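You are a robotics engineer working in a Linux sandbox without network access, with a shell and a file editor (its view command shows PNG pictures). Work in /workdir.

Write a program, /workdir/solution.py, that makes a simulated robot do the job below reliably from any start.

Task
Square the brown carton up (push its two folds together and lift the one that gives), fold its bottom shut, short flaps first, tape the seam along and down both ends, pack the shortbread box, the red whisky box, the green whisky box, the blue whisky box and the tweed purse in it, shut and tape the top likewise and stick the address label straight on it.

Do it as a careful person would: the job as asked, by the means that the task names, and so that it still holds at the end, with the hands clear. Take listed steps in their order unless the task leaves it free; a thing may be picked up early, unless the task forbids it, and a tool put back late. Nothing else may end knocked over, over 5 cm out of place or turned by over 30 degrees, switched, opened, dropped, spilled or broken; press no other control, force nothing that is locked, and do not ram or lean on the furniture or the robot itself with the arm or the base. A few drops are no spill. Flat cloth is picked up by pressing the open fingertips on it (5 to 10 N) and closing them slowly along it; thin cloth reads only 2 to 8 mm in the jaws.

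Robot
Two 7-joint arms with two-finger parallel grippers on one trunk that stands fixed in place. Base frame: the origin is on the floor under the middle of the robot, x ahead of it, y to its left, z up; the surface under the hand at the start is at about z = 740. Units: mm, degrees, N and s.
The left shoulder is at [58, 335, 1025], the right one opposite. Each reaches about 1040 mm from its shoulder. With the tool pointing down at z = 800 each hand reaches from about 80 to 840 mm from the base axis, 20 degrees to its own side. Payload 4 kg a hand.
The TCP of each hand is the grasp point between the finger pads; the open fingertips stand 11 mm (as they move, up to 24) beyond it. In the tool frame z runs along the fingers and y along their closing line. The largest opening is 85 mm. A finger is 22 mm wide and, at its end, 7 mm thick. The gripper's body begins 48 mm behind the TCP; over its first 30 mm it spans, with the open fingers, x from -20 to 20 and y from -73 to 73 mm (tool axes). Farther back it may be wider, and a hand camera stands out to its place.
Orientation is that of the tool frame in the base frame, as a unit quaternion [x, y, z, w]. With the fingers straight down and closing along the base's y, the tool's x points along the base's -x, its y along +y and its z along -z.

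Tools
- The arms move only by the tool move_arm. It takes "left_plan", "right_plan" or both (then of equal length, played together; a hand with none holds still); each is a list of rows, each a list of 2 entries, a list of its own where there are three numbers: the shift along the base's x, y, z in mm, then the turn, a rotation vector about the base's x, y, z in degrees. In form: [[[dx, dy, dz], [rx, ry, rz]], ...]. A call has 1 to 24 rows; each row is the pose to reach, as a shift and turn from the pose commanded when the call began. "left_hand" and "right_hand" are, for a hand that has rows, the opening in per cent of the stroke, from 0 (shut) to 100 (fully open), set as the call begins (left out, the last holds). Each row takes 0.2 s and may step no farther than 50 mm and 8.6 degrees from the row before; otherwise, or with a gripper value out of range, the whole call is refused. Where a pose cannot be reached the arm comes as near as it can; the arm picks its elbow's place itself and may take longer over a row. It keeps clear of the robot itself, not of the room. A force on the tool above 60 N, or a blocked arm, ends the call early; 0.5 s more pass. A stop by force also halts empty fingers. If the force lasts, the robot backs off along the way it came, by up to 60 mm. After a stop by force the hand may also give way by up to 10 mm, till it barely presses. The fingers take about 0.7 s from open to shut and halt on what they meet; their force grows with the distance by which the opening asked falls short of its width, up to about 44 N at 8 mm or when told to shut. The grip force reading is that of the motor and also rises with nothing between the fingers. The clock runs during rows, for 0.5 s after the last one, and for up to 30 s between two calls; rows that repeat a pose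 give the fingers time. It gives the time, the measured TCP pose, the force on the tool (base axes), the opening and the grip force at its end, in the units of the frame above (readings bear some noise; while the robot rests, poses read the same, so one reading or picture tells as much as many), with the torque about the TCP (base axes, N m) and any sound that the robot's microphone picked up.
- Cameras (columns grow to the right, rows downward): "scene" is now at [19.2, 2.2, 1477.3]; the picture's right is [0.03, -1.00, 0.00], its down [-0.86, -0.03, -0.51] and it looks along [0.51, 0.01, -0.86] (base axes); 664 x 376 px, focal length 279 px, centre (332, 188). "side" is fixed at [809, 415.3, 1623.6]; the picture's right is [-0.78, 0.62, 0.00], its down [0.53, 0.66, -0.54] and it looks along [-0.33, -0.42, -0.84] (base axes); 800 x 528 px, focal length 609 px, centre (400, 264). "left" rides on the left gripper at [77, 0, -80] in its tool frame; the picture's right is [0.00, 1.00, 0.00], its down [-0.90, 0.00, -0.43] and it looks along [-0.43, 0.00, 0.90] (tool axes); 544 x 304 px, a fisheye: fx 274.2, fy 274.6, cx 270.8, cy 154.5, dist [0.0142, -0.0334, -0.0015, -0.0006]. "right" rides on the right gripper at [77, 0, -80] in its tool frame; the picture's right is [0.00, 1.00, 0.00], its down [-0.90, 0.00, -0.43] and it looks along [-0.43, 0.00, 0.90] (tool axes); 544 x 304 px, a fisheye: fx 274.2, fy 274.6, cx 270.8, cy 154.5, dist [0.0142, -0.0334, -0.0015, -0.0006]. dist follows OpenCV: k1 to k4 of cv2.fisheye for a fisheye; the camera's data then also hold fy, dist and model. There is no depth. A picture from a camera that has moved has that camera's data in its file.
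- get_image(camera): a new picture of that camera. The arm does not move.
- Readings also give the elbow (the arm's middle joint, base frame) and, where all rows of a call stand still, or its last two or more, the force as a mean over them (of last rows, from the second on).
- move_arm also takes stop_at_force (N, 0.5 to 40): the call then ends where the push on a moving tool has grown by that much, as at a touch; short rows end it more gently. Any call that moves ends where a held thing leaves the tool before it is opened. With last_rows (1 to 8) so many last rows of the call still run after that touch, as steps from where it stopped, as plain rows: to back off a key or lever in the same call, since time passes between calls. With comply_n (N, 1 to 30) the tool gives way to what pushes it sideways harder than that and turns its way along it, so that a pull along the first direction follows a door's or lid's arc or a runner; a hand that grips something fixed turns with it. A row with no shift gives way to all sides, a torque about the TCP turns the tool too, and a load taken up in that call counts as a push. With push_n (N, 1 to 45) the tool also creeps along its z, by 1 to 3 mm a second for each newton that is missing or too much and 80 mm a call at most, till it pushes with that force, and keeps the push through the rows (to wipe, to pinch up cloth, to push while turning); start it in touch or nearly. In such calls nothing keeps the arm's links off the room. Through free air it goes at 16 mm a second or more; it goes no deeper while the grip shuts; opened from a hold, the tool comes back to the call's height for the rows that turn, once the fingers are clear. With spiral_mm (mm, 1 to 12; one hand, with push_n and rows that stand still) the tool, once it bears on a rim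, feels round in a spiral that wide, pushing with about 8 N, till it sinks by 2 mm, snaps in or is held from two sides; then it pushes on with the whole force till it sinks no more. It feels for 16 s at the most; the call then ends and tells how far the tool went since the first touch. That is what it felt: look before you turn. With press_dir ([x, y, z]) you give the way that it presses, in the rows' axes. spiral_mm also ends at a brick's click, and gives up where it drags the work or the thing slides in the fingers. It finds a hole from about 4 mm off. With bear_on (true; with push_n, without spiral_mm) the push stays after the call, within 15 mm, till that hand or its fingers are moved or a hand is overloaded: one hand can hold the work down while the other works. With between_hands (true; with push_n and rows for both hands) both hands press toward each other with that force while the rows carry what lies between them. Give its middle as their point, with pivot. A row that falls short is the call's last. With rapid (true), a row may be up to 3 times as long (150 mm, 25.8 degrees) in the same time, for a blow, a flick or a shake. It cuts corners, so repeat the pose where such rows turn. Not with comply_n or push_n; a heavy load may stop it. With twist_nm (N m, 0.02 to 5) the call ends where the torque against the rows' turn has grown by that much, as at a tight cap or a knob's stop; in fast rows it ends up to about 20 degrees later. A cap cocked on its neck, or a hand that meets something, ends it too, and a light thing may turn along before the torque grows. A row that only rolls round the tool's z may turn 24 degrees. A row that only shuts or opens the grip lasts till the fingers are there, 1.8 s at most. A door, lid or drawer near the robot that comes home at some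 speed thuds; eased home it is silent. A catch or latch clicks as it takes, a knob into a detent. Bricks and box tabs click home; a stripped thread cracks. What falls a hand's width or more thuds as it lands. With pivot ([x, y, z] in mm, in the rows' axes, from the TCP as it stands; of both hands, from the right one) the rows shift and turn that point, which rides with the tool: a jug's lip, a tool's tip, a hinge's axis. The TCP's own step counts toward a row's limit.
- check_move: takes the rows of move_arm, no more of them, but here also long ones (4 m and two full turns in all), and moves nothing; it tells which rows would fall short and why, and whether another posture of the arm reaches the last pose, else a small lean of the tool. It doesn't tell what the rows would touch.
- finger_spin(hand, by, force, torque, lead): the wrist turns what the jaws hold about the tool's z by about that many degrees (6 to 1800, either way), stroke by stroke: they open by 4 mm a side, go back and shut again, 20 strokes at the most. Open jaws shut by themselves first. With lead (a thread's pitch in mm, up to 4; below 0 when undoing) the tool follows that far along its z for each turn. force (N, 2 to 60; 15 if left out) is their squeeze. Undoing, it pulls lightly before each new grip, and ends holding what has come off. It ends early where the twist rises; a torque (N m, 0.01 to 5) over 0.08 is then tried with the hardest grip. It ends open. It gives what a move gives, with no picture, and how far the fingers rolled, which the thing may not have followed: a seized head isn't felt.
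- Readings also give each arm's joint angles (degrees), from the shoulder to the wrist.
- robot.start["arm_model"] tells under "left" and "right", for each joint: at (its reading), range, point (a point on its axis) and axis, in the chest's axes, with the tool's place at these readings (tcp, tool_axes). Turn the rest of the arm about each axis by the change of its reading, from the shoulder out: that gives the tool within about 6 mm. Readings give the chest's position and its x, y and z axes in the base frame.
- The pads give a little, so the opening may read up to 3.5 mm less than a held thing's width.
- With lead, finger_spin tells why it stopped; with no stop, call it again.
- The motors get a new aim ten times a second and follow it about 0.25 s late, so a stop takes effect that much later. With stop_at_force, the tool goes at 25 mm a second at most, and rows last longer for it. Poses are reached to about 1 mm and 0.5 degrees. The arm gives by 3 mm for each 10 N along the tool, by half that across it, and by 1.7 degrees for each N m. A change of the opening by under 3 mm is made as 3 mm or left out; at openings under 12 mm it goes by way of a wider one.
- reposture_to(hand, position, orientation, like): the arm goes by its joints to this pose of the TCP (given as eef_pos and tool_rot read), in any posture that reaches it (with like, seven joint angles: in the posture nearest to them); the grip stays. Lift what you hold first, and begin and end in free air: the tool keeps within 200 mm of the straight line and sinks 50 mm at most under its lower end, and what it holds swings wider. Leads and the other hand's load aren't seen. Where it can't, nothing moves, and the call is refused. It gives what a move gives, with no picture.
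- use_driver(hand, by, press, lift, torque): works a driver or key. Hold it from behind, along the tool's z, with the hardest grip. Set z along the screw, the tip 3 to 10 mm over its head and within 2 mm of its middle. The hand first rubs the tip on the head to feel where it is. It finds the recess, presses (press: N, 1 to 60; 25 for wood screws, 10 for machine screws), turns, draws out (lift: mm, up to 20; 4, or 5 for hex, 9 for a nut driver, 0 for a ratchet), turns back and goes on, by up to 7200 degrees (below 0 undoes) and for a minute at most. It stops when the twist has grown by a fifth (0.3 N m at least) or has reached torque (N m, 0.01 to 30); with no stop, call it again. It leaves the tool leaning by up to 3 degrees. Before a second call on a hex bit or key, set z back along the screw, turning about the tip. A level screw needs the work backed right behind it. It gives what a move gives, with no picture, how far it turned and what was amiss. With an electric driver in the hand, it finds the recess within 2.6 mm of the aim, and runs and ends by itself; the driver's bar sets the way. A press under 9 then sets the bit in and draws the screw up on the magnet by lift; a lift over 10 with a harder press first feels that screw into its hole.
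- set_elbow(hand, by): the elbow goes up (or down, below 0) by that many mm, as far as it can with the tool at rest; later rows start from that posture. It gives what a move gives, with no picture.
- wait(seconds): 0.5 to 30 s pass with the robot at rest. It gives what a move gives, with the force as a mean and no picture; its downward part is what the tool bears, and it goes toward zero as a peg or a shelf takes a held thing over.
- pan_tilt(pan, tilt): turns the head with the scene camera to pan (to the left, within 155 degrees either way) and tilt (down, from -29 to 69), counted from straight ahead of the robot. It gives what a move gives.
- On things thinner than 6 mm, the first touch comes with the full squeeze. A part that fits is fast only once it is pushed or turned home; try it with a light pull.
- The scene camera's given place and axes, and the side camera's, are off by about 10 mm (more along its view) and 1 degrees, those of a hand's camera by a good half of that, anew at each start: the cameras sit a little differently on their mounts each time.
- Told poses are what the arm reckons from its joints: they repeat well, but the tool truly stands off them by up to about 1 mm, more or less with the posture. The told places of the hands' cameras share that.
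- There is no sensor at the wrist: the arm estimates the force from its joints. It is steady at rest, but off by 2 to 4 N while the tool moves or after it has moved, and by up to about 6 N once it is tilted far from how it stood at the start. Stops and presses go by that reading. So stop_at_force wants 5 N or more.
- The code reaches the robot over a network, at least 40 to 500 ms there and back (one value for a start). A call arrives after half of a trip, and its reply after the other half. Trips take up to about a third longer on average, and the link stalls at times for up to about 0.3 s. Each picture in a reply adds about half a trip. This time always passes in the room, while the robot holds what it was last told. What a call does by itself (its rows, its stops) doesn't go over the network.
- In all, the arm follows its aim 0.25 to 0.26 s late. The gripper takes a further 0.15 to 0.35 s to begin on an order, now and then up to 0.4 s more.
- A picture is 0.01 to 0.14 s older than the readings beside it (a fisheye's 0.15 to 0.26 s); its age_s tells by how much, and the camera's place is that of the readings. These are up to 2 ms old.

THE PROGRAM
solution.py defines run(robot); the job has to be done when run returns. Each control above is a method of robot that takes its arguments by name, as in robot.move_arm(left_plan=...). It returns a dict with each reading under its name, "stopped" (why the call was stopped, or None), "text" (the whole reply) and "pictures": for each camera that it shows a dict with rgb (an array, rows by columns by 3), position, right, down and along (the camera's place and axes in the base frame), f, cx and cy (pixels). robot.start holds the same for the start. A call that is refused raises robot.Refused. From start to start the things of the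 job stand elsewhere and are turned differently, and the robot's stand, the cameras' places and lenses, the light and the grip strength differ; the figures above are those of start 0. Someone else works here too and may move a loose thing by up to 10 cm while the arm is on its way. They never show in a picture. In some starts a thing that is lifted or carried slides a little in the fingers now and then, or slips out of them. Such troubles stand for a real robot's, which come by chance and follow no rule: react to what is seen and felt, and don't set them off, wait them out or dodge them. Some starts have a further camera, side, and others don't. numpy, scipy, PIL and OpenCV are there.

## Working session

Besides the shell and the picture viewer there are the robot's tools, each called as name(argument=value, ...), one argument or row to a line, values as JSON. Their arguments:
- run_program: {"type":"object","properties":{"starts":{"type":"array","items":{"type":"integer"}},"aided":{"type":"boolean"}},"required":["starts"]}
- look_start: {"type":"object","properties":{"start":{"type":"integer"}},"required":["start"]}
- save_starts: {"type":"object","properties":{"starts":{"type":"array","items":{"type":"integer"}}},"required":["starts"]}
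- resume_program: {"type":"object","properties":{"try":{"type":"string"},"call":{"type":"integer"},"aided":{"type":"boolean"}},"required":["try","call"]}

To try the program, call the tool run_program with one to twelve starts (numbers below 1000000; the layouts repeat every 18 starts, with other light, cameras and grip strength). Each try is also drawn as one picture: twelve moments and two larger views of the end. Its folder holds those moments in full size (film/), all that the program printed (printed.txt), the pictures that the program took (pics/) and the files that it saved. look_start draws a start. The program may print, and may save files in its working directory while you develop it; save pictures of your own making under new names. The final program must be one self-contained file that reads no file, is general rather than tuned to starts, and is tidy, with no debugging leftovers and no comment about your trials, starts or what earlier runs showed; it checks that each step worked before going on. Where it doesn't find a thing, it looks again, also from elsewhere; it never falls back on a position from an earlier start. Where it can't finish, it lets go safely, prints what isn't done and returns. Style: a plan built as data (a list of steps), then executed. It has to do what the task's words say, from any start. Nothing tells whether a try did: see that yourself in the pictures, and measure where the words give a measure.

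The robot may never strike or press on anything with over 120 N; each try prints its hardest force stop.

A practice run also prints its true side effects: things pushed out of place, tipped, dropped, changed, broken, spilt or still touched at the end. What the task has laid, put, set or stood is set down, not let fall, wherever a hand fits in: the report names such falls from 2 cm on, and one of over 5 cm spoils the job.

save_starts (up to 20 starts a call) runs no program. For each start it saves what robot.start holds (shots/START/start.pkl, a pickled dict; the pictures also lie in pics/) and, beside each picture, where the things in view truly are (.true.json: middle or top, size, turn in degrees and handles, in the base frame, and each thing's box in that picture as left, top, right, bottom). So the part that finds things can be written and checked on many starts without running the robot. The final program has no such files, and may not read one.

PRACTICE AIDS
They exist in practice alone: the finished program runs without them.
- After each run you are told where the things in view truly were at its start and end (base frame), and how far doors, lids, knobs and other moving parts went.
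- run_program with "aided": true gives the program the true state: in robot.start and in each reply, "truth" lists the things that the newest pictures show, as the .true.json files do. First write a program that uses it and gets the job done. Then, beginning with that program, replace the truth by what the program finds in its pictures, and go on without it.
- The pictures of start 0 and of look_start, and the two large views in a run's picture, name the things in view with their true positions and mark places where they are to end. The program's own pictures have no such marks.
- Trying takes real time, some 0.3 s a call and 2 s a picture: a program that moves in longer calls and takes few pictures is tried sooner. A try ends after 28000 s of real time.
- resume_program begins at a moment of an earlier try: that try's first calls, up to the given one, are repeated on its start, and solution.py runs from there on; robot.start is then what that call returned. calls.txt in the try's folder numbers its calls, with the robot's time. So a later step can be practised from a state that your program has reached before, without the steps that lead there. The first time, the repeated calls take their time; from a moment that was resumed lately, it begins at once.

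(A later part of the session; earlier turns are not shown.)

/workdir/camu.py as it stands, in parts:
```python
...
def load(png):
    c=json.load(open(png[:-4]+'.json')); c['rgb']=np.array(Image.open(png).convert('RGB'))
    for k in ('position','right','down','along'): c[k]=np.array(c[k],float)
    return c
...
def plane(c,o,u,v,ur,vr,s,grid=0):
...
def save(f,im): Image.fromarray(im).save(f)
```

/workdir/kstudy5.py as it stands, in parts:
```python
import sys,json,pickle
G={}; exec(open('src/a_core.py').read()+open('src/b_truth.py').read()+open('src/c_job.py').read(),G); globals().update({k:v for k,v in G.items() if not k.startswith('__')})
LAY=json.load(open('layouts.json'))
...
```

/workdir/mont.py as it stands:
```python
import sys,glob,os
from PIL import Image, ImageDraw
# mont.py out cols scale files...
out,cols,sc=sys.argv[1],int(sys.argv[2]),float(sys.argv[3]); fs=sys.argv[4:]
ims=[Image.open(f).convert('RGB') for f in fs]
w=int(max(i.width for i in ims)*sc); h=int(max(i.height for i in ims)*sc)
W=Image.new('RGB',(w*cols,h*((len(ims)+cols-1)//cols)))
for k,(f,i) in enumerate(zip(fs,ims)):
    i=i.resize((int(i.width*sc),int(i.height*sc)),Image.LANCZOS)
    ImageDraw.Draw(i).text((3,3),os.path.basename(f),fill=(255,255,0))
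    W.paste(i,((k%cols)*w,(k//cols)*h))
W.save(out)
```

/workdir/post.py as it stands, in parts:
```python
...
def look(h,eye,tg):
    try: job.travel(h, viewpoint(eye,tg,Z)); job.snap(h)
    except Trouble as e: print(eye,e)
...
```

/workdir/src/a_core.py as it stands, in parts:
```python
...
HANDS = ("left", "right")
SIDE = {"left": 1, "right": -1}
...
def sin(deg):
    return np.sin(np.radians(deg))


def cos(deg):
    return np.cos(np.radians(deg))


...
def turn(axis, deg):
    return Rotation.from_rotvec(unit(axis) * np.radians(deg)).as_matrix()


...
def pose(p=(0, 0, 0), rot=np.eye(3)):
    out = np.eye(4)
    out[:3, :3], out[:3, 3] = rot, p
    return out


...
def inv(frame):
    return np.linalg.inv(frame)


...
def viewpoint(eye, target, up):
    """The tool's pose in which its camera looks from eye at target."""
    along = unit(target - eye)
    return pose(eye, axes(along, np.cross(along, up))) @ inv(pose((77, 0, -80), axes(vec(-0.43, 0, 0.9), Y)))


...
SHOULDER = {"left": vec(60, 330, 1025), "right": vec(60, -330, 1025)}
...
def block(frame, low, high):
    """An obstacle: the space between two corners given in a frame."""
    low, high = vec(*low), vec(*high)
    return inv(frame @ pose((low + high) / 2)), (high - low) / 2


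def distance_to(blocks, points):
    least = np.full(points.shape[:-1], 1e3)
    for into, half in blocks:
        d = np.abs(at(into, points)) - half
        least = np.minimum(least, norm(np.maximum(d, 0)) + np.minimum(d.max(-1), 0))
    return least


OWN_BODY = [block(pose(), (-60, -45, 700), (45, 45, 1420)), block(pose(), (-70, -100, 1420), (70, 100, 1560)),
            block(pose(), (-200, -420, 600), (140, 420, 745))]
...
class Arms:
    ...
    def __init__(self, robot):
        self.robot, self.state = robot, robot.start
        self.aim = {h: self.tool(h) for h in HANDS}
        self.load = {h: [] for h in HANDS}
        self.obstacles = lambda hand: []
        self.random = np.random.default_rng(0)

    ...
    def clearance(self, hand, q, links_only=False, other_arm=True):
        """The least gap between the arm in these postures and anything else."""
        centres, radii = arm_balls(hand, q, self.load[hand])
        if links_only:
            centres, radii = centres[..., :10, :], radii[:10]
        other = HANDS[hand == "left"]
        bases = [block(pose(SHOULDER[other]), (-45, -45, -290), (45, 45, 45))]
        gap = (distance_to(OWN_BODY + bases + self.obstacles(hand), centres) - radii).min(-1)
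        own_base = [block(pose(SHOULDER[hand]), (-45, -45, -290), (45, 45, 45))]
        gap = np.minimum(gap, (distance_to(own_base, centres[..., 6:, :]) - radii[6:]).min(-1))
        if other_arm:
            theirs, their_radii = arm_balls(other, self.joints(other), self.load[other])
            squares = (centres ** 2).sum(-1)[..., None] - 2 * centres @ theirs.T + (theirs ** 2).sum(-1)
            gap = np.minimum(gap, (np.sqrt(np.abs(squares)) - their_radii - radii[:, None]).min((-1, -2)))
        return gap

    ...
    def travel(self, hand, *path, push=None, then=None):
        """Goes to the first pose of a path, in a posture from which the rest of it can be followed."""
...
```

resume_program(
  try="051_start0",
  call=400,
  aided=true,
)

```text
start 0: the program ran to its end; ended at 1036 s after 38 calls; force stops 0; side effects: none; picture: runs/052_start0/film.png
truly, at the start (base frame, mm): brown carton middle [483.0, -17.0, 742.0], turned -86.0 degrees; shortbread box middle [566.0, 215.0, 758.0], turned -105.0 degrees; brown carton inside top [439.0, -21.0, 818.0], turned -86.0 degrees; whisky box middle [333.0, 197.0, 758.0], turned 94.0 degrees; whisky box middle [403.0, 183.0, 758.0], turned -85.0 degrees; whisky box middle [678.0, 57.0, 758.0], turned -149.0 degrees; tweed purse middle [722.0, 212.0, 752.0], turned 54.0 degrees; address label middle [710.0, -386.0, 815.0], turned -101.0 degrees; brown carton back bottom flap middle [406.0, -173.0, 751.0], turned to 0.0 degrees (shut 90.0, open 0.0); brown carton back wall middle [495.0, -167.0, 751.0], turned to 178.0 degrees (shut 90.0, open 0.0); blue connector middle [495.0, 341.0, 748.0], turned 176.0 degrees; red connector middle [445.0, 344.0, 748.0], turned 176.0 degrees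; white connector middle [395.0, 347.0, 748.0], turned 176.0 degrees; brown carton back top flap middle [583.0, -160.0, 751.0], turned to 0.0 degrees (shut 90.0, open 0.0); yellow connector middle [348.0, 350.0, 748.0], turned 176.0 degrees; red tape gun middle [486.0, -361.0, 769.0], turned -9.0 degrees
truly, at the end (base frame, mm): brown carton middle [600.0, 146.0, 792.0], turned -48.0 degrees; address label middle [523.0, 61.0, 845.0], turned 41.0 degrees; brown carton back top flap middle [513.0, 71.0, 843.0], turned to 90.2 degrees (shut 90.0, open 0.0); brown carton front top flap middle [572.0, 121.0, 843.0], turned to 90.2 degrees (shut 90.0, open 0.0); brown carton right top flap middle [592.0, 41.0, 839.0], turned to 89.9 degrees (shut 90.0, open 0.0); brown carton left top flap middle [492.0, 150.0, 839.0], turned to 89.9 degrees (shut 90.0, open 0.0); brown carton back wall middle [484.0, 45.0, 792.0], turned to 89.1 degrees (shut 90.0, open 0.0); brown carton right wall middle [617.0, 12.0, 792.0], turned to 90.9 degrees (shut 90.0, open 0.0); brown carton left wall middle [467.0, 179.0, 792.0], turned to 90.9 degrees (shut 90.0, open 0.0); brown carton right bottom flap middle [592.0, 41.0, 745.0], turned to 89.7 degrees (shut 90.0, open 0.0); blue connector middle [495.0, 341.0, 748.0], turned 176.0 degrees; red connector middle [445.0, 344.0, 748.0], turned 176.0 degrees; white connector middle [395.0, 347.0, 748.0], turned 176.0 degrees; yellow connector middle [348.0, 350.0, 748.0], turned 176.0 degrees; leaflet middle [857.0, -92.0, 873.0], turned -95.0 degrees; red tape gun middle [487.0, -361.0, 769.0], turned -9.0 degrees
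truly, parts that move: brown carton back bottom flap turns from 90 (shut) to 0 (open) degrees: 0 at the start, 0 to 0 on the way, 0 at the end; brown carton back wall turns from 90 (shut) to 0 (open) degrees: 178 at the start, 89.1 to 178 on the way, 89.1 at the end; brown carton back top flap turns from 90 (shut) to 0 (open) degrees: 0 at the start, 0 to 90.3 on the way, 90.2 at the end; brown carton front top flap turns from 90 (shut) to 0 (open) degrees: 90.3 at the start, 90.2 to 90.3 on the way, 90.2 at the end; brown carton right top flap turns from 90 (shut) to 0 (open) degrees: 90 at the start, 89.9 to 90 on the way, 89.9 at the end; brown carton left top flap turns from 90 (shut) to 0 (open) degrees: 90 at the start, 89.9 to 90 on the way, 89.9 at the end; brown carton left wall turns from 90 (shut) to 0 (open) degrees: 90.9 at the start, 90.9 to 90.9 on the way, 90.9 at the end; brown carton right wall turns from 90 (shut) to 0 (open) degrees: 90.9 at the start, 90.9 to 90.9 on the way, 90.9 at the end
{'name': 'address label', 'centre': [523.0, 61.0, 845.0], 'size': [76.0, 114.0, 0.0], 'yaw': 42.0, 'tilt': 0, 'foot_top_z': [844.0, 845.0]}
drag 0 6 [523.0, 61.0, 845.0] [523.0, 61.0, 845.0] [ 4.7 -2.7  2.9]
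drag 30 6 [523.0, 61.0, 845.0] [523.0, 61.0, 845.0] [ 4.5 -2.   4.3]
drag 0 6 [523.0, 61.0, 845.0] [523.0, 61.0, 845.0] [ 3.7 -1.1  4.5]
drag 0 6 [523.0, 61.0, 845.0] [523.0, 61.0, 845.0] [ 2.9 -1.8  4.4]
drag 0 6 [523.0, 61.0, 845.0] [523.0, 61.0, 845.0] [ 3.2 -2.3  5.1]
drag 0 6 [523.0, 61.0, 845.0] [523.0, 61.0, 845.0] [ 4.8 -2.3  4.3]
[{'name': 'address label', 'centre': [523.0, 61.0, 845.0], 'size': [76.0, 114.0, 0.0], 'yaw': 41.0, 'tilt': 0, 'foot_top_z': [845.0, 845.0]}]
== END call 438 t=1036.1
```

```bash
cd /workdir
cat > laydraw.py <<'E'
import json,numpy as np,cv2
L=json.load(open('layouts.json'))
S=0.3
tiles=[]
for k in range(18):
    l=L[str(k)]; im=np.full((270,330,3),255,np.uint8)
    px=lambda p:(int(165-p[1]*S),int(290-p[0]*S))
    R=np.array(l['room'])
    def poly(F,pts,c,fill=False):
        P=np.array([px(F[:2,:2]@p+F[:2,3]) for p in np.array(pts,float)])
        cv2.fillPoly(im,[P],c) if fill else cv2.polylines(im,[P],True,c,1)
    poly(R,[(0,-900),(0,900),(500,900),(500,-900)],(0,150,0))
    poly(R,[(80,-410),(900,-410)],(0,0,0)); poly(R,[(50,385),(900,385)],(0,0,0))
    for t in l['truth']:
        if 'size' not in t or 'centre' not in t: continue
        a=np.radians(t['yaw']); F=np.eye(4); F[:2,:2]=[[np.cos(a),-np.sin(a)],[np.sin(a),np.cos(a)]]; F[:2,3]=t['centre'][:2]
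        x,y=t['size'][0]/2,t['size'][1]/2; n=t['name']
        if n=='brown carton': poly(F,[(-110,-125),(260,-125),(260,125),(-110,125)],(60,120,180),True); cv2.circle(im,px(F[:2,3]),3,(0,0,0)); continue
        c={'sho':(0,0,200),'whi':(200,0,0),'twe':(0,120,0),'red':(0,0,255),'add':(150,150,150)}.get(n[:3])
        if c and 'conn' not in n: poly(F,[(-x,-y),(x,-y),(x,y),(-x,y)],c,n[:3]!='red')
    for y in(-330,330): cv2.circle(im,px((60,y)),14,(0,0,0))
    cv2.line(im,px((800,-500)),px((800,500)),(200,200,200)); cv2.line(im,px((400,-500)),px((400,500)),(200,200,200))
    cv2.putText(im,str(k),(5,20),0,0.7,(0,0,0),2); tiles.append(im)
tiles+= [tiles[0]*0]*2
cv2.imwrite('v/lay.png',np.vstack([np.hstack(tiles[i:i+5]) for i in range(0,20,5)]))
E
python laydraw.py; python - <<'E'
import json,numpy as np
L=json.load(open('/workdir/layouts.json'))
for k in range(18):
    l=L[str(k)];R=np.array(l['room'])
    print(k,R[:2,3].round().astype(int).tolist(),round(np.degrees(np.arctan2(R[1,0],R[0,0]))),' '.join(f"{t['name'][:3]}({t['centre'][0]:.0f},{t['centre'][1]:.0f},{t['yaw']:.0f})" for t in l['truth'] if t['name'] in('brown carton','shortbread box','whisky box','tweed purse','address label','red tape gun')))
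E
```

```text
0 [258, -50] -4 bro(483,-17,-86) sho(566,215,-105) whi(333,197,94) whi(403,183,-85) whi(678,57,-149) twe(722,212,54) add(710,-386,-101) red(486,-361,-9)
1 [252, 9] -5 bro(442,50,-95) sho(674,105,13) whi(348,270,-96) whi(417,263,-94) whi(487,257,-97) twe(627,5,-96) add(657,-332,-95) red(438,-291,-5)
2 [319, 133] 3 bro(503,200,-87) sho(741,212,91) whi(379,404,-88) whi(448,408,-86) whi(706,312,17) twe(761,431,-17) add(770,-147,-87)
3 [369, -93] -7 bro(564,-60,-97) sho(694,136,-95) whi(513,110,0) whi(784,-35,32) whi(597,207,163) twe(798,201,-124) add(769,-447,-97) red(552,-400,-7)
4 [274, 127] 4 bro(480,131,4) sho(680,500,-70) whi(317,423,-78) whi(405,397,-74) whi(504,387,-80) twe(592,363,-105) add(765,-155,-64)
5 [260, 32] -4 bro(451,76,-94) sho(559,239,-25) whi(352,294,-94) whi(422,289,-92) whi(638,70,-131) twe(674,221,-114) add(675,-300,-94) red(456,-265,-4)
6 [310, -45] 0 bro(448,8,-90) sho(636,251,98) whi(360,249,66) whi(452,199,-78) whi(534,253,-87) twe(789,277,38) add(749,-342,-99)
7 [310, -83] -5 bro(506,-77,-122) sho(630,142,-91) whi(406,213,-94) whi(519,160,-128) whi(711,135,67) twe(738,-56,-144) add(778,-406,-106) red(488,-399,-5)
8 [327, 70] -6 sho(706,-25,-172) whi(372,222,84) whi(474,318,-120) whi(642,304,-123) twe(772,371,23) add(796,-270,-91)
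9 [366, 72] -4 bro(559,115,-94) sho(816,100,-112) whi(459,332,-94) whi(529,328,-92) whi(668,284,28) twe(803,240,94) add(786,-260,-94)
10 [201, 93] -1 bro(389,147,-91) sho(490,382,77) whi(327,381,-165) whi(626,224,68) whi(419,356,-93) twe(648,407,45) add(631,-218,-91) red(410,-193,-1)
11 [292, 62] 2 bro(479,141,-90) sho(685,18,-166) whi(340,303,-85) whi(424,339,-84) whi(491,332,-94) twe(683,195,-112) add(739,-281,-70)
12 [248, -79] 5 bro(452,-11,-83) sho(515,255,-69) whi(348,138,10) whi(335,237,-129) whi(660,213,98) twe(670,10,10) add(736,-338,-116)
13 [259, 18] 3 bro(441,85,-87) sho(562,400,-172) whi(318,290,-88) whi(388,293,-86) whi(622,166,-57) twe(494,293,-140) add(708,-263,-87) red(486,-253,3)
14 [323, 100] 6 bro(482,162,-51) sho(742,459,-78) whi(373,352,95) whi(511,377,-44) whi(647,376,-37) twe(750,201,32) add(842,-158,-102)
15 [299, -13] -6 bro(419,43,-93) sho(775,290,-63) whi(402,238,-102) whi(466,235,-93) whi(562,213,-93) twe(711,54,100) add(754,-369,-119)
16 [284, 98] 4 bro(469,168,-86) sho(665,208,137) whi(340,369,-86) whi(409,374,-84) whi(479,379,-87) twe(657,433,-124) add(745,-172,-86)
17 [251, 65] 4 bro(436,135,-86) sho(523,366,89) whi(367,321,-84) whi(630,197,173) whi(446,347,-87) twe(680,380,-28) add(712,-205,-86)
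```

View /workdir/v/lay.png

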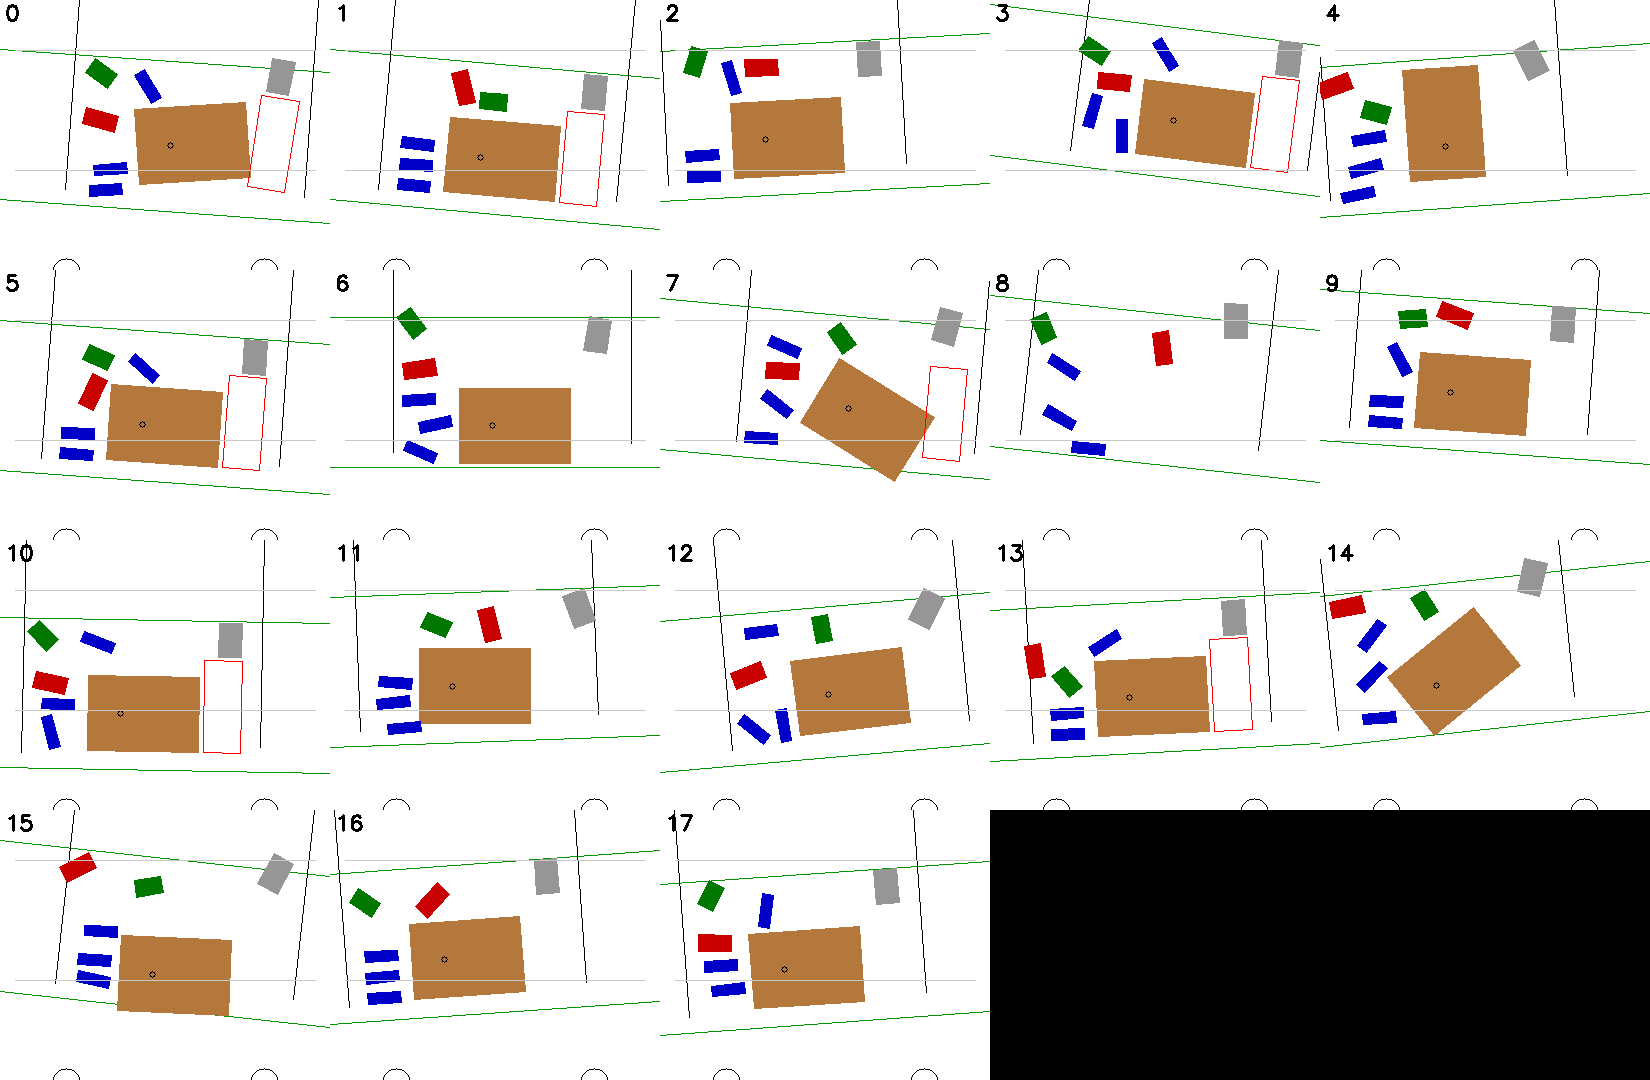

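```bash
cd /workdir && python mont.py v/m.png 3 0.95 shots/{1,3,4,8,11,14}/pics/000_scene.png; python -c "import cv2,scipy,numpy;print(cv2.__version__,scipy.__version__,numpy.__version__)"; cat shots/3/pics/000_scene.json; cat shots/4/pics/000_left.json
```

```text
4.12.0 1.16.1 2.3.5
{"position": [27.6, -17.5, 1488.6], "right": [-0.2049, -0.9788, 0.0], "down": [-0.7623, 0.1596, -0.6273], "along": [0.6139, -0.1285, -0.7788], "f": 242.4, "cx": 332.0, "cy": 188.0, "age_s": 0.028}{"position": [406.5, 505.1, 1127.8], "right": [-0.0002, 1.0, 0.0008], "down": [0.9026, -0.0001, 0.4307], "along": [0.4307, 0.0009, -0.9026], "f": 274.2, "cx": 270.8, "cy": 154.5, "fy": 274.6, "dist": [0.0142, -0.0334, -0.0015, -0.0006], "model": "fisheye", "age_s": 0.203}
```

View /workdir/v/m.png

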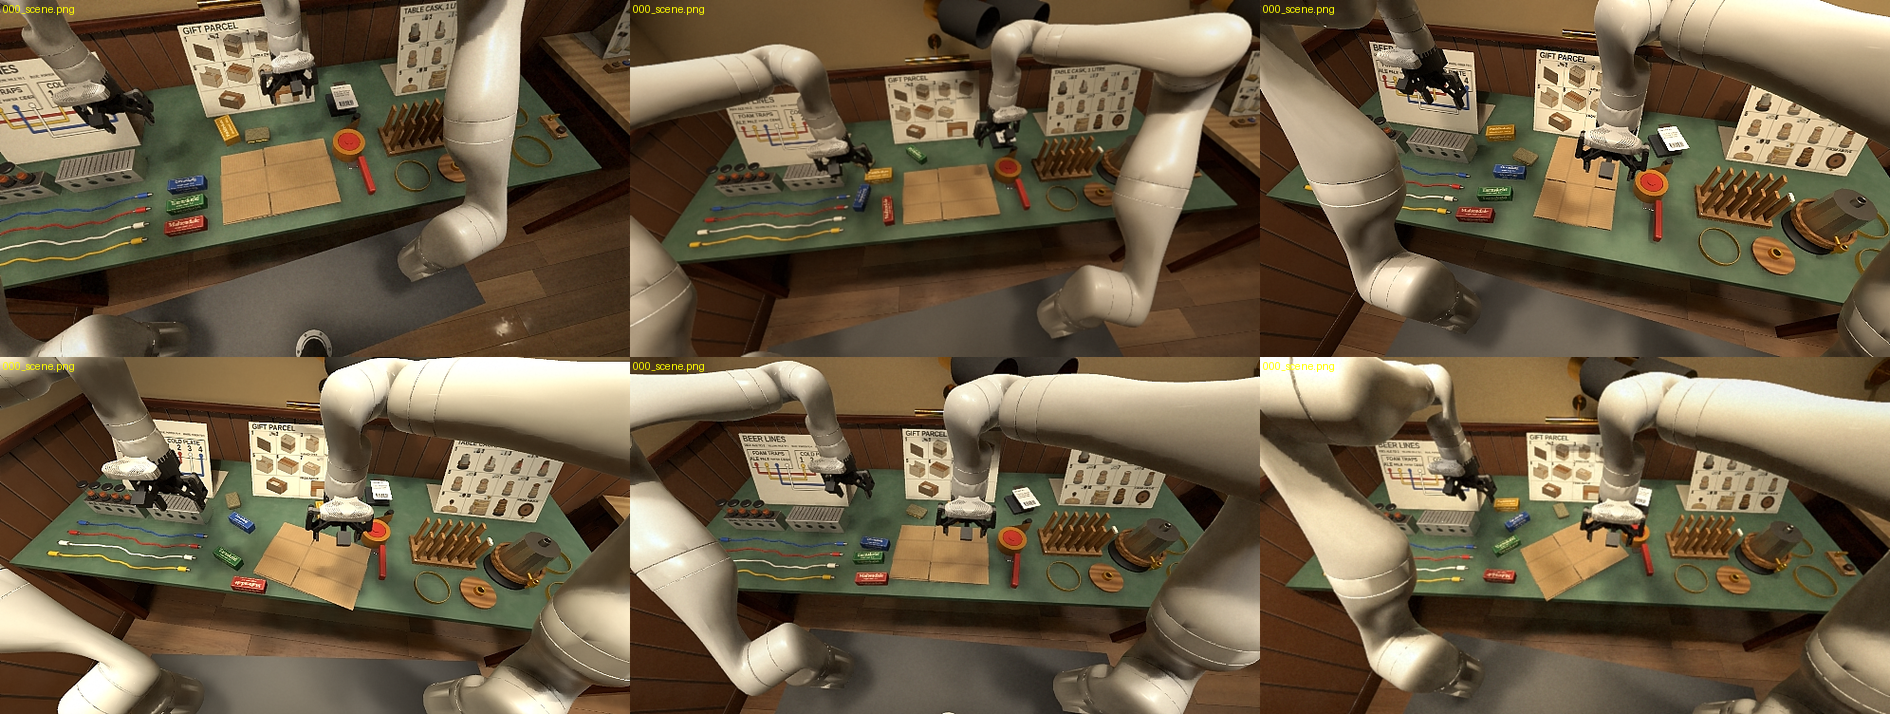

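```bash
cd /workdir && python - <<'E'
import json,numpy as np,collections
L=json.load(open('/workdir/layouts.json'))
S=collections.defaultdict(set); P=collections.defaultdict(list)
for k in range(18):
    l=L[str(k)];R=np.linalg.inv(np.array(l['room']))
    for t in l['truth']:
        if 'size' in t and 'centre' in t:
            S[t['name']].add(tuple(t['size'])); P[t['name']].append(np.r_[(R@np.r_[t['centre'],1])[:3],t['yaw']+np.degrees(np.arctan2(R[1,0],R[0,0]))].round())
for n in S: print(n,S[n],len(P[n]),np.min(P[n],0),np.max(P[n],0))
print([ (k,t['now'],t['centre'][2],t['pivot'][2]) for k in range(18) for t in L[str(k)]['truth'] if t['name']=='brown carton back wall'])
print([t for t in L['8']['truth'] if 'carton' in t['name']])
E
cat kstudy7.py | head -40; cat lay.py
```

```text
brown carton {(220.0, 101.0, 4.0)} 17 [ 113.  -10.    2. -117.] [222.  72.   2.  -0.]
shortbread box {(110.0, 55.0, 36.0)} 18 [ 284.  -58.   18. -175.] [454. 366.  18. 133.]
whisky box {(110.0, 36.0, 36.0)} 54 [  29.   64.   18. -164.] [436. 326.  18. 170.]
tweed purse {(90.0, 56.0, 24.0)} 18 [ 249.   28.   12. -143.] [479. 345.  12. 106.]
address label {(76.0, 114.0, 0.0)} 18 [ 433. -359.   75. -121.] [ 502. -281.   75.  -68.]
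blue connector {(16.0, 16.0, 52.0)} 17 [ 209.  405.    8. -180.] [209. 407.   8. 180.]
red connector {(16.0, 16.0, 52.0)} 17 [ 159.  405.    8. -180.] [160. 407.   8. 180.]
white connector {(16.0, 16.0, 52.0)} 14 [ 109.  405.    8. -180.] [110. 407.   8. 180.]
yellow connector {(16.0, 16.0, 52.0)} 9 [  60.  405.    8. -180.] [ 62. 408.   8. 180.]
red tape gun {(307.0, 125.0, 58.0)} 7 [ 205. -300.   29.   -5.] [ 249. -282.   29.   -0.]
line chart {(420.0, 193.0, 265.0)} 1 [515. 654. 133. -90.] [515. 654. 133. -90.]
[(0, 178.0, 751.0, 749.0), (1, 178.0, 751.0, 749.0), (2, 178.0, 751.0, 749.0), (3, 178.0, 751.0, 749.0), (5, 178.0, 751.0, 749.0), (6, 178.0, 751.0, 749.0), (7, 178.0, 751.0, 749.0), (8, 178.0, 751.0, 749.0), (10, 178.0, 751.0, 749.0), (11, 178.0, 751.0, 749.0), (12, 178.0, 751.0, 749.0), (13, 178.0, 751.0, 749.0), (15, 178.0, 751.0, 749.0), (16, 178.0, 751.0, 749.0), (17, 178.0, 751.0, 749.0)]
[{'name': 'brown carton inside', 'top': [465.0, 93.0, 818.0], 'size': [208.0, 138.0], 'yaw': -111.0}, {'name': 'brown carton back bottom flap', 'centre': [370.0, -31.0, 751.0], 'handles': [[330.0, -54.0, 751.0]], 'moves': 'turns', 'axis': [-0.35, -0.94, 0.0], 'pivot': [406.0, -45.0, 751.0], 'now': 0.0, 'shut_open': [90.0, 0.0], 'box': [17, 11, 119, 115]}, {'name': 'brown carton right bottom flap', 'centre': [362.0, -65.0, 744.0], 'handles': [[342.0, -32.0, 744.0]], 'moves': 'turns', 'axis': [0.35, 0.93, -0.03], 'pivot': [397.0, -79.0, 744.0], 'now': -0.0, 'shut_open': [90.0, 0.0]}, {'name': 'brown carton back wall', 'centre': [453.0, -63.0, 751.0], 'moves': 'turns', 'axis': [-0.94, 0.35, 0.0], 'pivot': [414.0, -166.0, 749.0], 'now': 178.0, 'shut_open': [90.0, 0.0], 'box': [18, 55, 110, 156]}, {'name': 'brown carton right wall', 'centre': [441.0, -96.0, 744.0], 'moves': 'turns',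 'axis': [-0.94, 0.35, 0.0], 'pivot': [468.0, -25.0, 743.0], 'now': 2.0, 'shut_open': [90.0, 0.0]}, {'name': 'brown carton back top flap', 'centre': [536.0, -94.0, 751.0], 'handles': [[564.0, -105.0, 751.0]], 'moves': 'turns', 'axis': [0.35, 0.94, 0.0], 'pivot': [501.0, -81.0, 751.0], 'now': 0.0, 'shut_open': [90.0, 0.0], 'box': [24, 115, 99, 188]}, {'name': 'brown carton front bottom flap', 'centre': [423.0, 109.0, 742.0], 'handles': [[408.0, 153.0, 742.0]], 'moves': 'turns', 'axis': [0.35, 0.94, 0.0], 'pivot': [459.0, 95.0, 742.0], 'now': 0.0, 'shut_open': [90.0, 0.0], 'box': [75, 35, 199, 129]}, {'name': 'brown carton right top flap', 'centre': [520.0, -126.0, 744.0], 'handles': [[548.0, -136.0, 744.0]], 'moves': 'turns', 'axis': [-0.35, -0.93, 0.03], 'pivot': [485.0, -112.0, 744.0], 'now': -0.0, 'shut_open': [90.0, 0.0]}, {'name': 'brown carton left bottom flap', 'centre': [440.0, 140.0, 748.0], 'handles': [[403.0, 129.0, 749.0]], 'moves': 'turns', 'axis': [-0.35, -0.93, 0.03], 'pivot': [475.0, 127.0, 748.0], 'now': 0.0, 'shut_open': [90.0, 0.0], 'box': [103, 54, 196, 135]}]
from kstudy5 import *
from multiprocessing import Pool
GB=vec((0,4,0,30),(-50,30,0,36),(-104,60,0,58),(-235,34,0,18),(-283,34,0,18))
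def blocks(j): return OWN_BODY+[block(j.room,l,h) for l,h in (((375,-400,462),(900,-100,580)),((535,-170,352),(900,130,400)),((500,-1200,0),(900,1200,70)),((530,-1200,0),(900,1200,150)),((560,-1200,0),(900,1200,270)),((690,-1200,0),(900,1200,1200)),((80,-1200,0),(900,-410,148)),((0,-1200,-100),(900,1200,0)),((380,-420,0),(900,-220,78)))]
def path(j,topz,d,y,psi,beta,p0,p1):
    c=at(j.room,(d,y,0)); top=flat_pose(c[0],c[1],psi,topz)
    grip=pose((-192,34.5,2),axes(vec(-sin(beta),0,-cos(beta)),-X))
    g=lambda a,h,p: pose(at(top,(a,0,h)),axes(-top[:3,1],-top[:3,0]*cos(p)-Z*sin(p)))@grip
    return [g(132,-50,p0),g(125,-5,p0),g(118,10,p0+15),g(100,12,75),g(0,12,90),g(-95,12,110),g(-118,10,125),g(-125,-5,p1),g(-125,-50,p1),g(-130,-50,128)],[np.c_[at(inv(grip),GB[:,:3]),GB[:,3]]]
def ev(j,P,load):
    q=postures('right',P[0],12)
    if not len(q): return -99,''
    tr,miss=follow('right',q,subdivide([P],60,14)[0])
    jm=joint_margin(tr).min(0); c,r=arm_balls('right',tr,load)
    D=distance_to(blocks(j),c)-r; cl=D.min((0,2))
    sc=np.minimum(jm*2,cl)-5*np.maximum(0,miss-3); i=sc.argmax()
    m=np.minimum(tr[:,i]-LOW,HIGH-tr[:,i]).min(0)
    return sc[i],f"J{m.argmin()+1}={jm[i]:.0f} c{cl[i]:.0f}@{D[:,i].min(0).argmin()}"
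def free(j,k,d,y,psi):
    c=at(j.room,(d,y,0)); b=[block(flat_pose(c[0],c[1],psi),(-113,-78,0),(113,78,100))]
    for t in LAY[str(k)]['truth']:
        if t['name'] in ('whisky box','shortbread box','tweed purse'):
            F=flat_pose(*t['centre'][:2],t['yaw']); s=t['size']
            if distance_to(b,at(F,[(s[0]/2*a,s[1]/2*e,10) for a in (-1,0,1) for e in (-1,1)])).min()<12: return False
    return True
def one(a):
    k,topz=a; j=mk(k); res=[]
    for d,y,psi,b in product((150,185,220,255) if topz>900 else (150,200,250,300),(-50,10,70) if topz>900 else (-50,30,110),(10,-5,-20,-40),(22,36) if topz>900 else (5,20)):
        if topz>900 and not free(j,k,d,y,psi): continue
        res.append((*ev(j,*path(j,topz,d,y,psi,b,42,145)),d,y,psi,b))
    res.sort(reverse=True)
    return f"{k} {j.room[:2,3].round()} {topz} "+' | '.join('%.0f %s d%d y%d psi%d b%d'%r for r in res[:2])
if __name__=='__main__':
    with Pool(2) as p:
        for l in p.imap(one,[(k,z) for z in (919,847) for k in (10,12,17,1,0,13,5,4,15,7,2,9,3)]): print(l,flush=True)
import json,glob,pickle
exec(open('/workdir/src/a_core.py').read())
def truth(k):
    d={}
    for f in glob.glob(f'/workdir/shots/{k}/pics/*.true.json'):
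        for t in json.load(open(f))['things']: d[(t['name'],tuple(t.get('centre',t.get('top',[0]))))]=t
    return list(d.values())
R0=flat_pose(258,-50,-4)
def room(k):
    c0={t['name']:t for t in truth(0) if 'connector' in t['name']}
    t=[t for t in truth(k) if 'connector' in t['name']][0]
    f=lambda t: flat_pose(*t['centre'][:2],t['yaw'])
    return f(t)@inv(f(c0[t['name']]))@R0
if __name__=='__main__':
    out={}
    for k in range(18):
        R=room(k); s=f'{k:2d} room {R[0,3]:.0f},{R[1,3]:.0f},{yaw_of(R):.0f} '
        for n in ('brown carton','red tape gun','address label'):
            t=[t for t in truth(k) if t['name']==n]
            if not t: s+=' -'; continue
            t=t[0]; p=inv(R)@flat_pose(*t['centre'][:2],t['yaw']); s+=f' {n.split()[-1][0]} {p[0,3]:.0f},{p[1,3]:.0f},{yaw_of(p):.0f}'
        s+=' |'
        for t in truth(k):
            if t['name'] in('whisky box','shortbread box','tweed purse'):
                p=inv(R)@flat_pose(*t['centre'][:2],t['yaw']); s+=f" {t['name'][0]}{p[0,3]:.0f},{p[1,3]:.0f},{wrap(yaw_of(p),180):.0f}"
        print(s); out[k]=dict(room=R.tolist(),truth=truth(k))
    json.dump(out,open('/workdir/layouts.json','w'))
```

```bash
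cd /workdir && python - <<'E'
from camu import *
L=json.load(open('layouts.json'))
ims=[]
for k in (3,8):
    R=np.array(L[str(k)]['room']); c=load(f'shots/{k}/pics/000_scene.png')
    ims.append(plane(c,R[:3,3],-R[:3,1],-R[:3,0],(-1200,1200),(-800,100),0.65,100))
save('v/m.png',np.vstack(ims))
E
```

```text
(no output)
```

View /workdir/v/m.png

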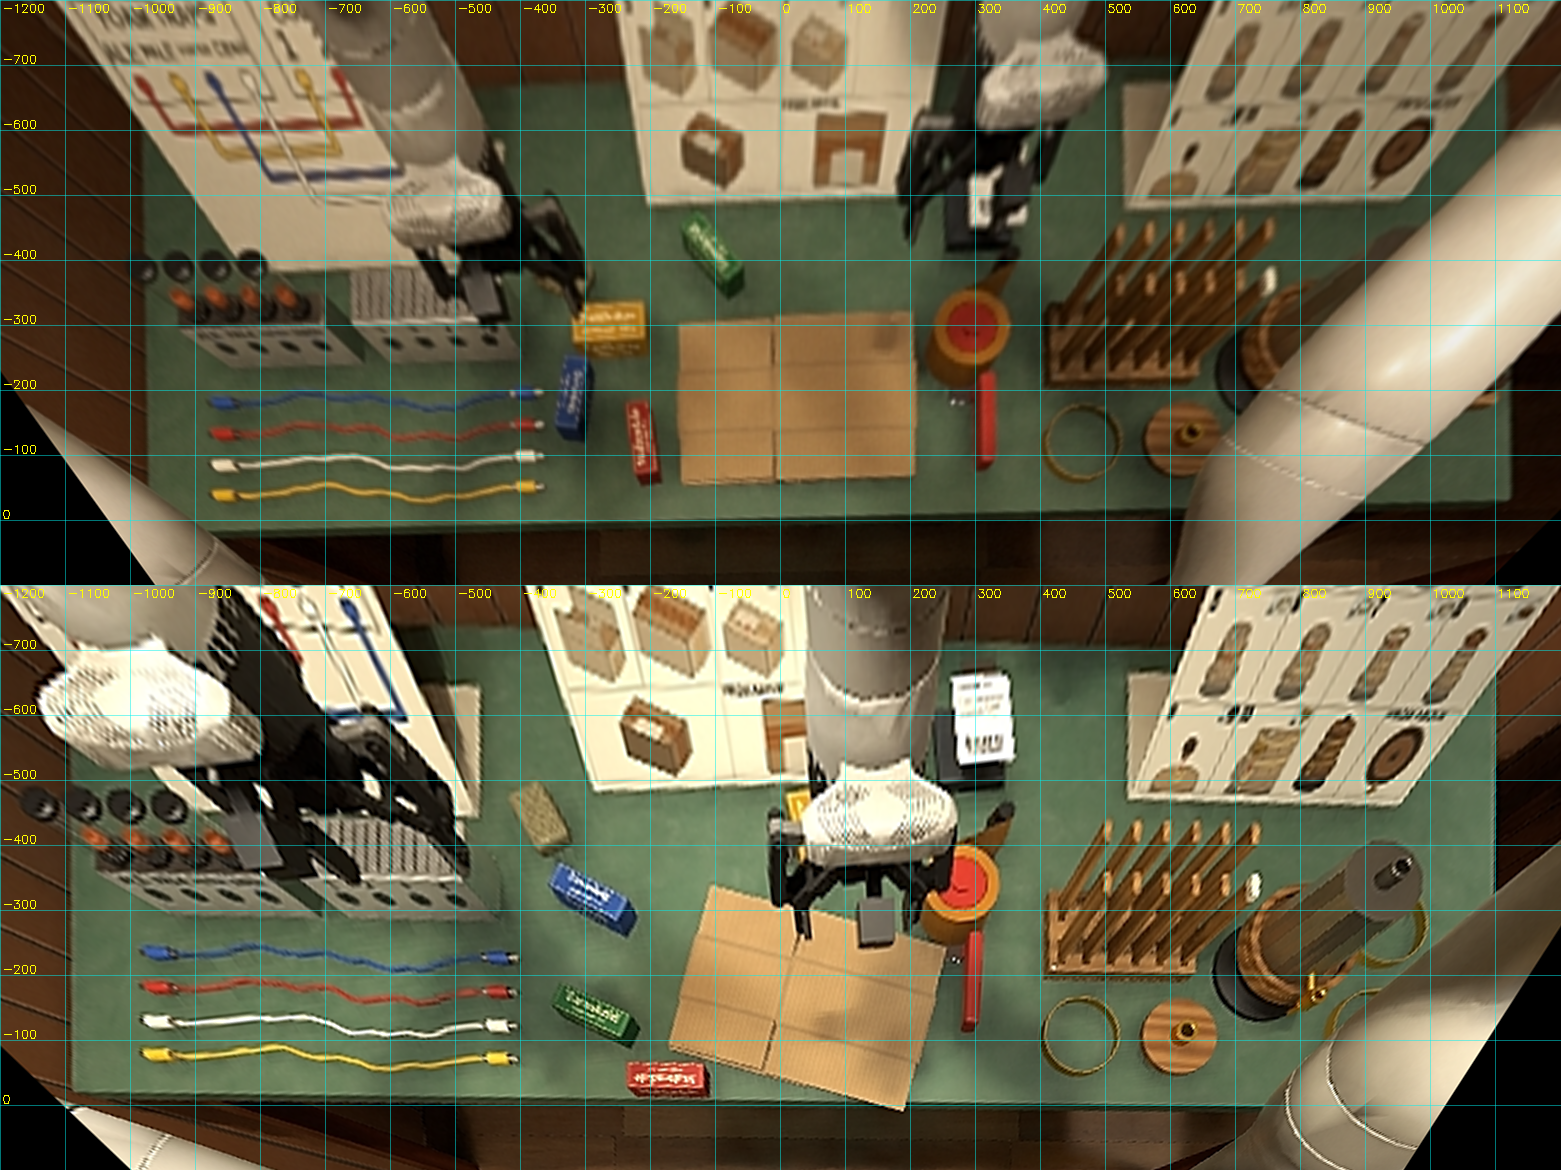

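```bash
cd /workdir && cat > ed.py <<'E'
class F:
    def __init__(s,p): s.p='/workdir/'+p; s.s=open(s.p).read()
    def rep(s,a,b,n=1):
        assert a in s.s,a
        s.s=s.s.replace(a,b) if n==0 else s.s.replace(a,b,n)
    def between(s,a,b,new):
        i=s.s.index(a); j=s.s.index(b,i); s.s=s.s[:i]+new+s.s[j:]
    def __enter__(s): return s
    def __exit__(s,t,*a):
        if t is None: open(s.p,'w').write(s.s)
E
python - <<'E'
from ed import F
import json,numpy as np,glob
from camu import *
L=json.load(open('layouts.json'))
for k in range(18):
    W=[t for t in L[str(k)]['truth'] if t['name']=='whisky box']; sc=np.zeros((3,3))
    for f in glob.glob(f'shots/{k}/pics/*.png'):
        im=load(f)['rgb'].astype(float)
        for t in json.load(open(f[:-4]+'.true.json'))['things']:
            if t['name']=='whisky box' and 'box' in t:
                i=[w['centre'] for w in W].index(t['centre']); x0,y0,x1,y1=[max(0,v) for v in t['box']]; p=im[y0:y1,x0:x1].reshape(-1,3)
                if len(p): sc[i,0]+=((p[:,0]>2.5*p[:,1])&(p[:,0]>70)).mean(); sc[i,2]+=((p[:,2]>1.5*p[:,0])&(p[:,2]>1.2*p[:,1])&(p[:,2]>50)).mean()
    r,b=sc[:,0].argmax(),sc[:,2].argmax()
    for i,w in enumerate(W): w['colour']=0 if i==r else 2 if i==b else 1
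    print(k,''.join(str(w['colour']) for w in W),end=' ')
json.dump(L,open('layouts.json','w'))
with F('src/a_core.py') as f:
    f.rep('''        if links_only:
            centres, radii = centres[..., :10, :], radii[:10]
        other = HANDS[hand == "left"]
        bases = [block(pose(SHOULDER[other]), (-45, -45, -290), (45, 45, 45))]
        gap = (distance_to(OWN_BODY + bases + self.obstacles(hand), centres) - radii).min(-1)''','''        other = HANDS[hand == "left"]
        blocks = OWN_BODY + [block(pose(SHOULDER[other]), (-45, -45, -290), (45, 45, 45))] + self.obstacles()
        if links_only:
            centres, radii, blocks = centres[..., :10, :], radii[:10], blocks + self.lanes[hand]
        gap = (distance_to(blocks, centres) - radii).min(-1)''')
    f.rep('''        self.load = {h: [] for h in HANDS}
''','''        self.load = {h: [] for h in HANDS}  # balls that cover what a hand holds
        self.lanes = {h: [] for h in HANDS}  # blocks that an arm's links leave free for the other hand
''')
with F('src/c_job.py') as f:
    f.rep("def obstacles(self, hand):","def obstacles(self):"); f.rep("return blocks + self.lanes[hand]","return blocks")
with F('src/b_truth.py') as f:
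    f.rep('''        self.lanes = {h: [] for h in HANDS}
''','')
    f.between("            for yaw, back, height","                self.look(\"calib\"",'''            for yaw, height in ((0, 320), (90, 200), (180, 280)):
                ahead = turn(Z, yaw * SIDE[h]) @ X
                self.travel(h, viewpoint(middle + (Z - 0.4 * ahead) * height, middle, -ahead))
''')
E
python mk.py && ./mock2.sh; grep '^place' /tmp/mlog.txt | paste - -
```

```text
0 012 1 012 2 012 3 012 4 012 5 012 6 012 7 012 8 012 9 012 10 012 11 012 12 012 13 012 14 012 15 012 16 012 17 012 0 t=393 cpu=11  ready1: TROUBLE the left arm finds no way [939, 928, 416] bottomup{Jl=1}
1 t=376 cpu=12  ready1: TROUBLE the left arm finds no way [939, 928, 416] bottomup{Jr=3 roomr=9} ready1{roomr=-2}
2 t=401 cpu=12  ready1: TROUBLE the left arm finds no way [939, 928, 416]
Traceback (most recent call last):
  File "/workdir/mock.py", line 50, in <module>
    with contextlib.redirect_stdout(G['LOG']): f(job,*args)
                                               ~^^^^^^^^^^^
  File "solution.py", line 893, in take_gun
    self.travel("right", raised(grasp, 90), grasp, then=taping[0])
                                                        ~~~~~~^^^
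IndexError: index 0 is out of bounds for axis 0 with size 0
9 t=406 cpu=11  ready1: TROUBLE the left arm finds no way [939, 928, 416]
10 t=403 cpu=12  ready1: TROUBLE the left arm finds no way [939, 928, 416] bottomup{Jr=3 roomr=-15}
11 t=412 cpu=12  ready1: TROUBLE the left arm finds no way [939, 928, 416] bottomup{roomr=9}
12 t=407 cpu=12  ready1: TROUBLE the left arm finds no way [939, 928, 416] bottomup{rooml=3} short1{rooml=3}
13 t=395 cpu=12  ready1: TROUBLE the left arm finds no way [939, 928, 416] bottomup{roomr=9}
14 t=442 cpu=12  ready1: TROUBLE the left arm finds no way [939, 928, 416]
15 t=405 cpu=12  ready1: TROUBLE the left arm finds no way [939, 928, 416] bottomup{Jr=2}
16 t=402 cpu=12  ready1: TROUBLE the left arm finds no way [939, 928, 416] bottomup{roomr=9}
17 t=414 cpu=12  ready1: TROUBLE the left arm finds no way [939, 928, 416] bottomup{roomr=9}
place [140.  70.] 18 29 [6, 16, 26, 36]	place [165.  70.] 17 26 [6, 16, 26, 36]
place [140.  30.] 13 43 [6, 16, 26, 36]	place [140.  70.] 15 48 [6, 16, 26, 36]
place [140.  70.] 6 43 [6, 16, 26, 36]	place [140.  70.] 9 23 [6, 16, 26, 36]
place [140.  30.] 24 48 [6, 16, 26, 36]	place [140.  70.] 27 36 [6, 16, 26, 36]
place [140.  30.] 25 43 [6, 16, 26, 36]	place [140.  30.] 16 43 [6, 16, 26, 36]
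place [140.  70.] 16 43 [6, 16, 26, 36]	place [140.  30.] 26 44 [6, 16, 26, 36]
place [140. -10.] 26 41 [6, 16, 26, 36]	
```

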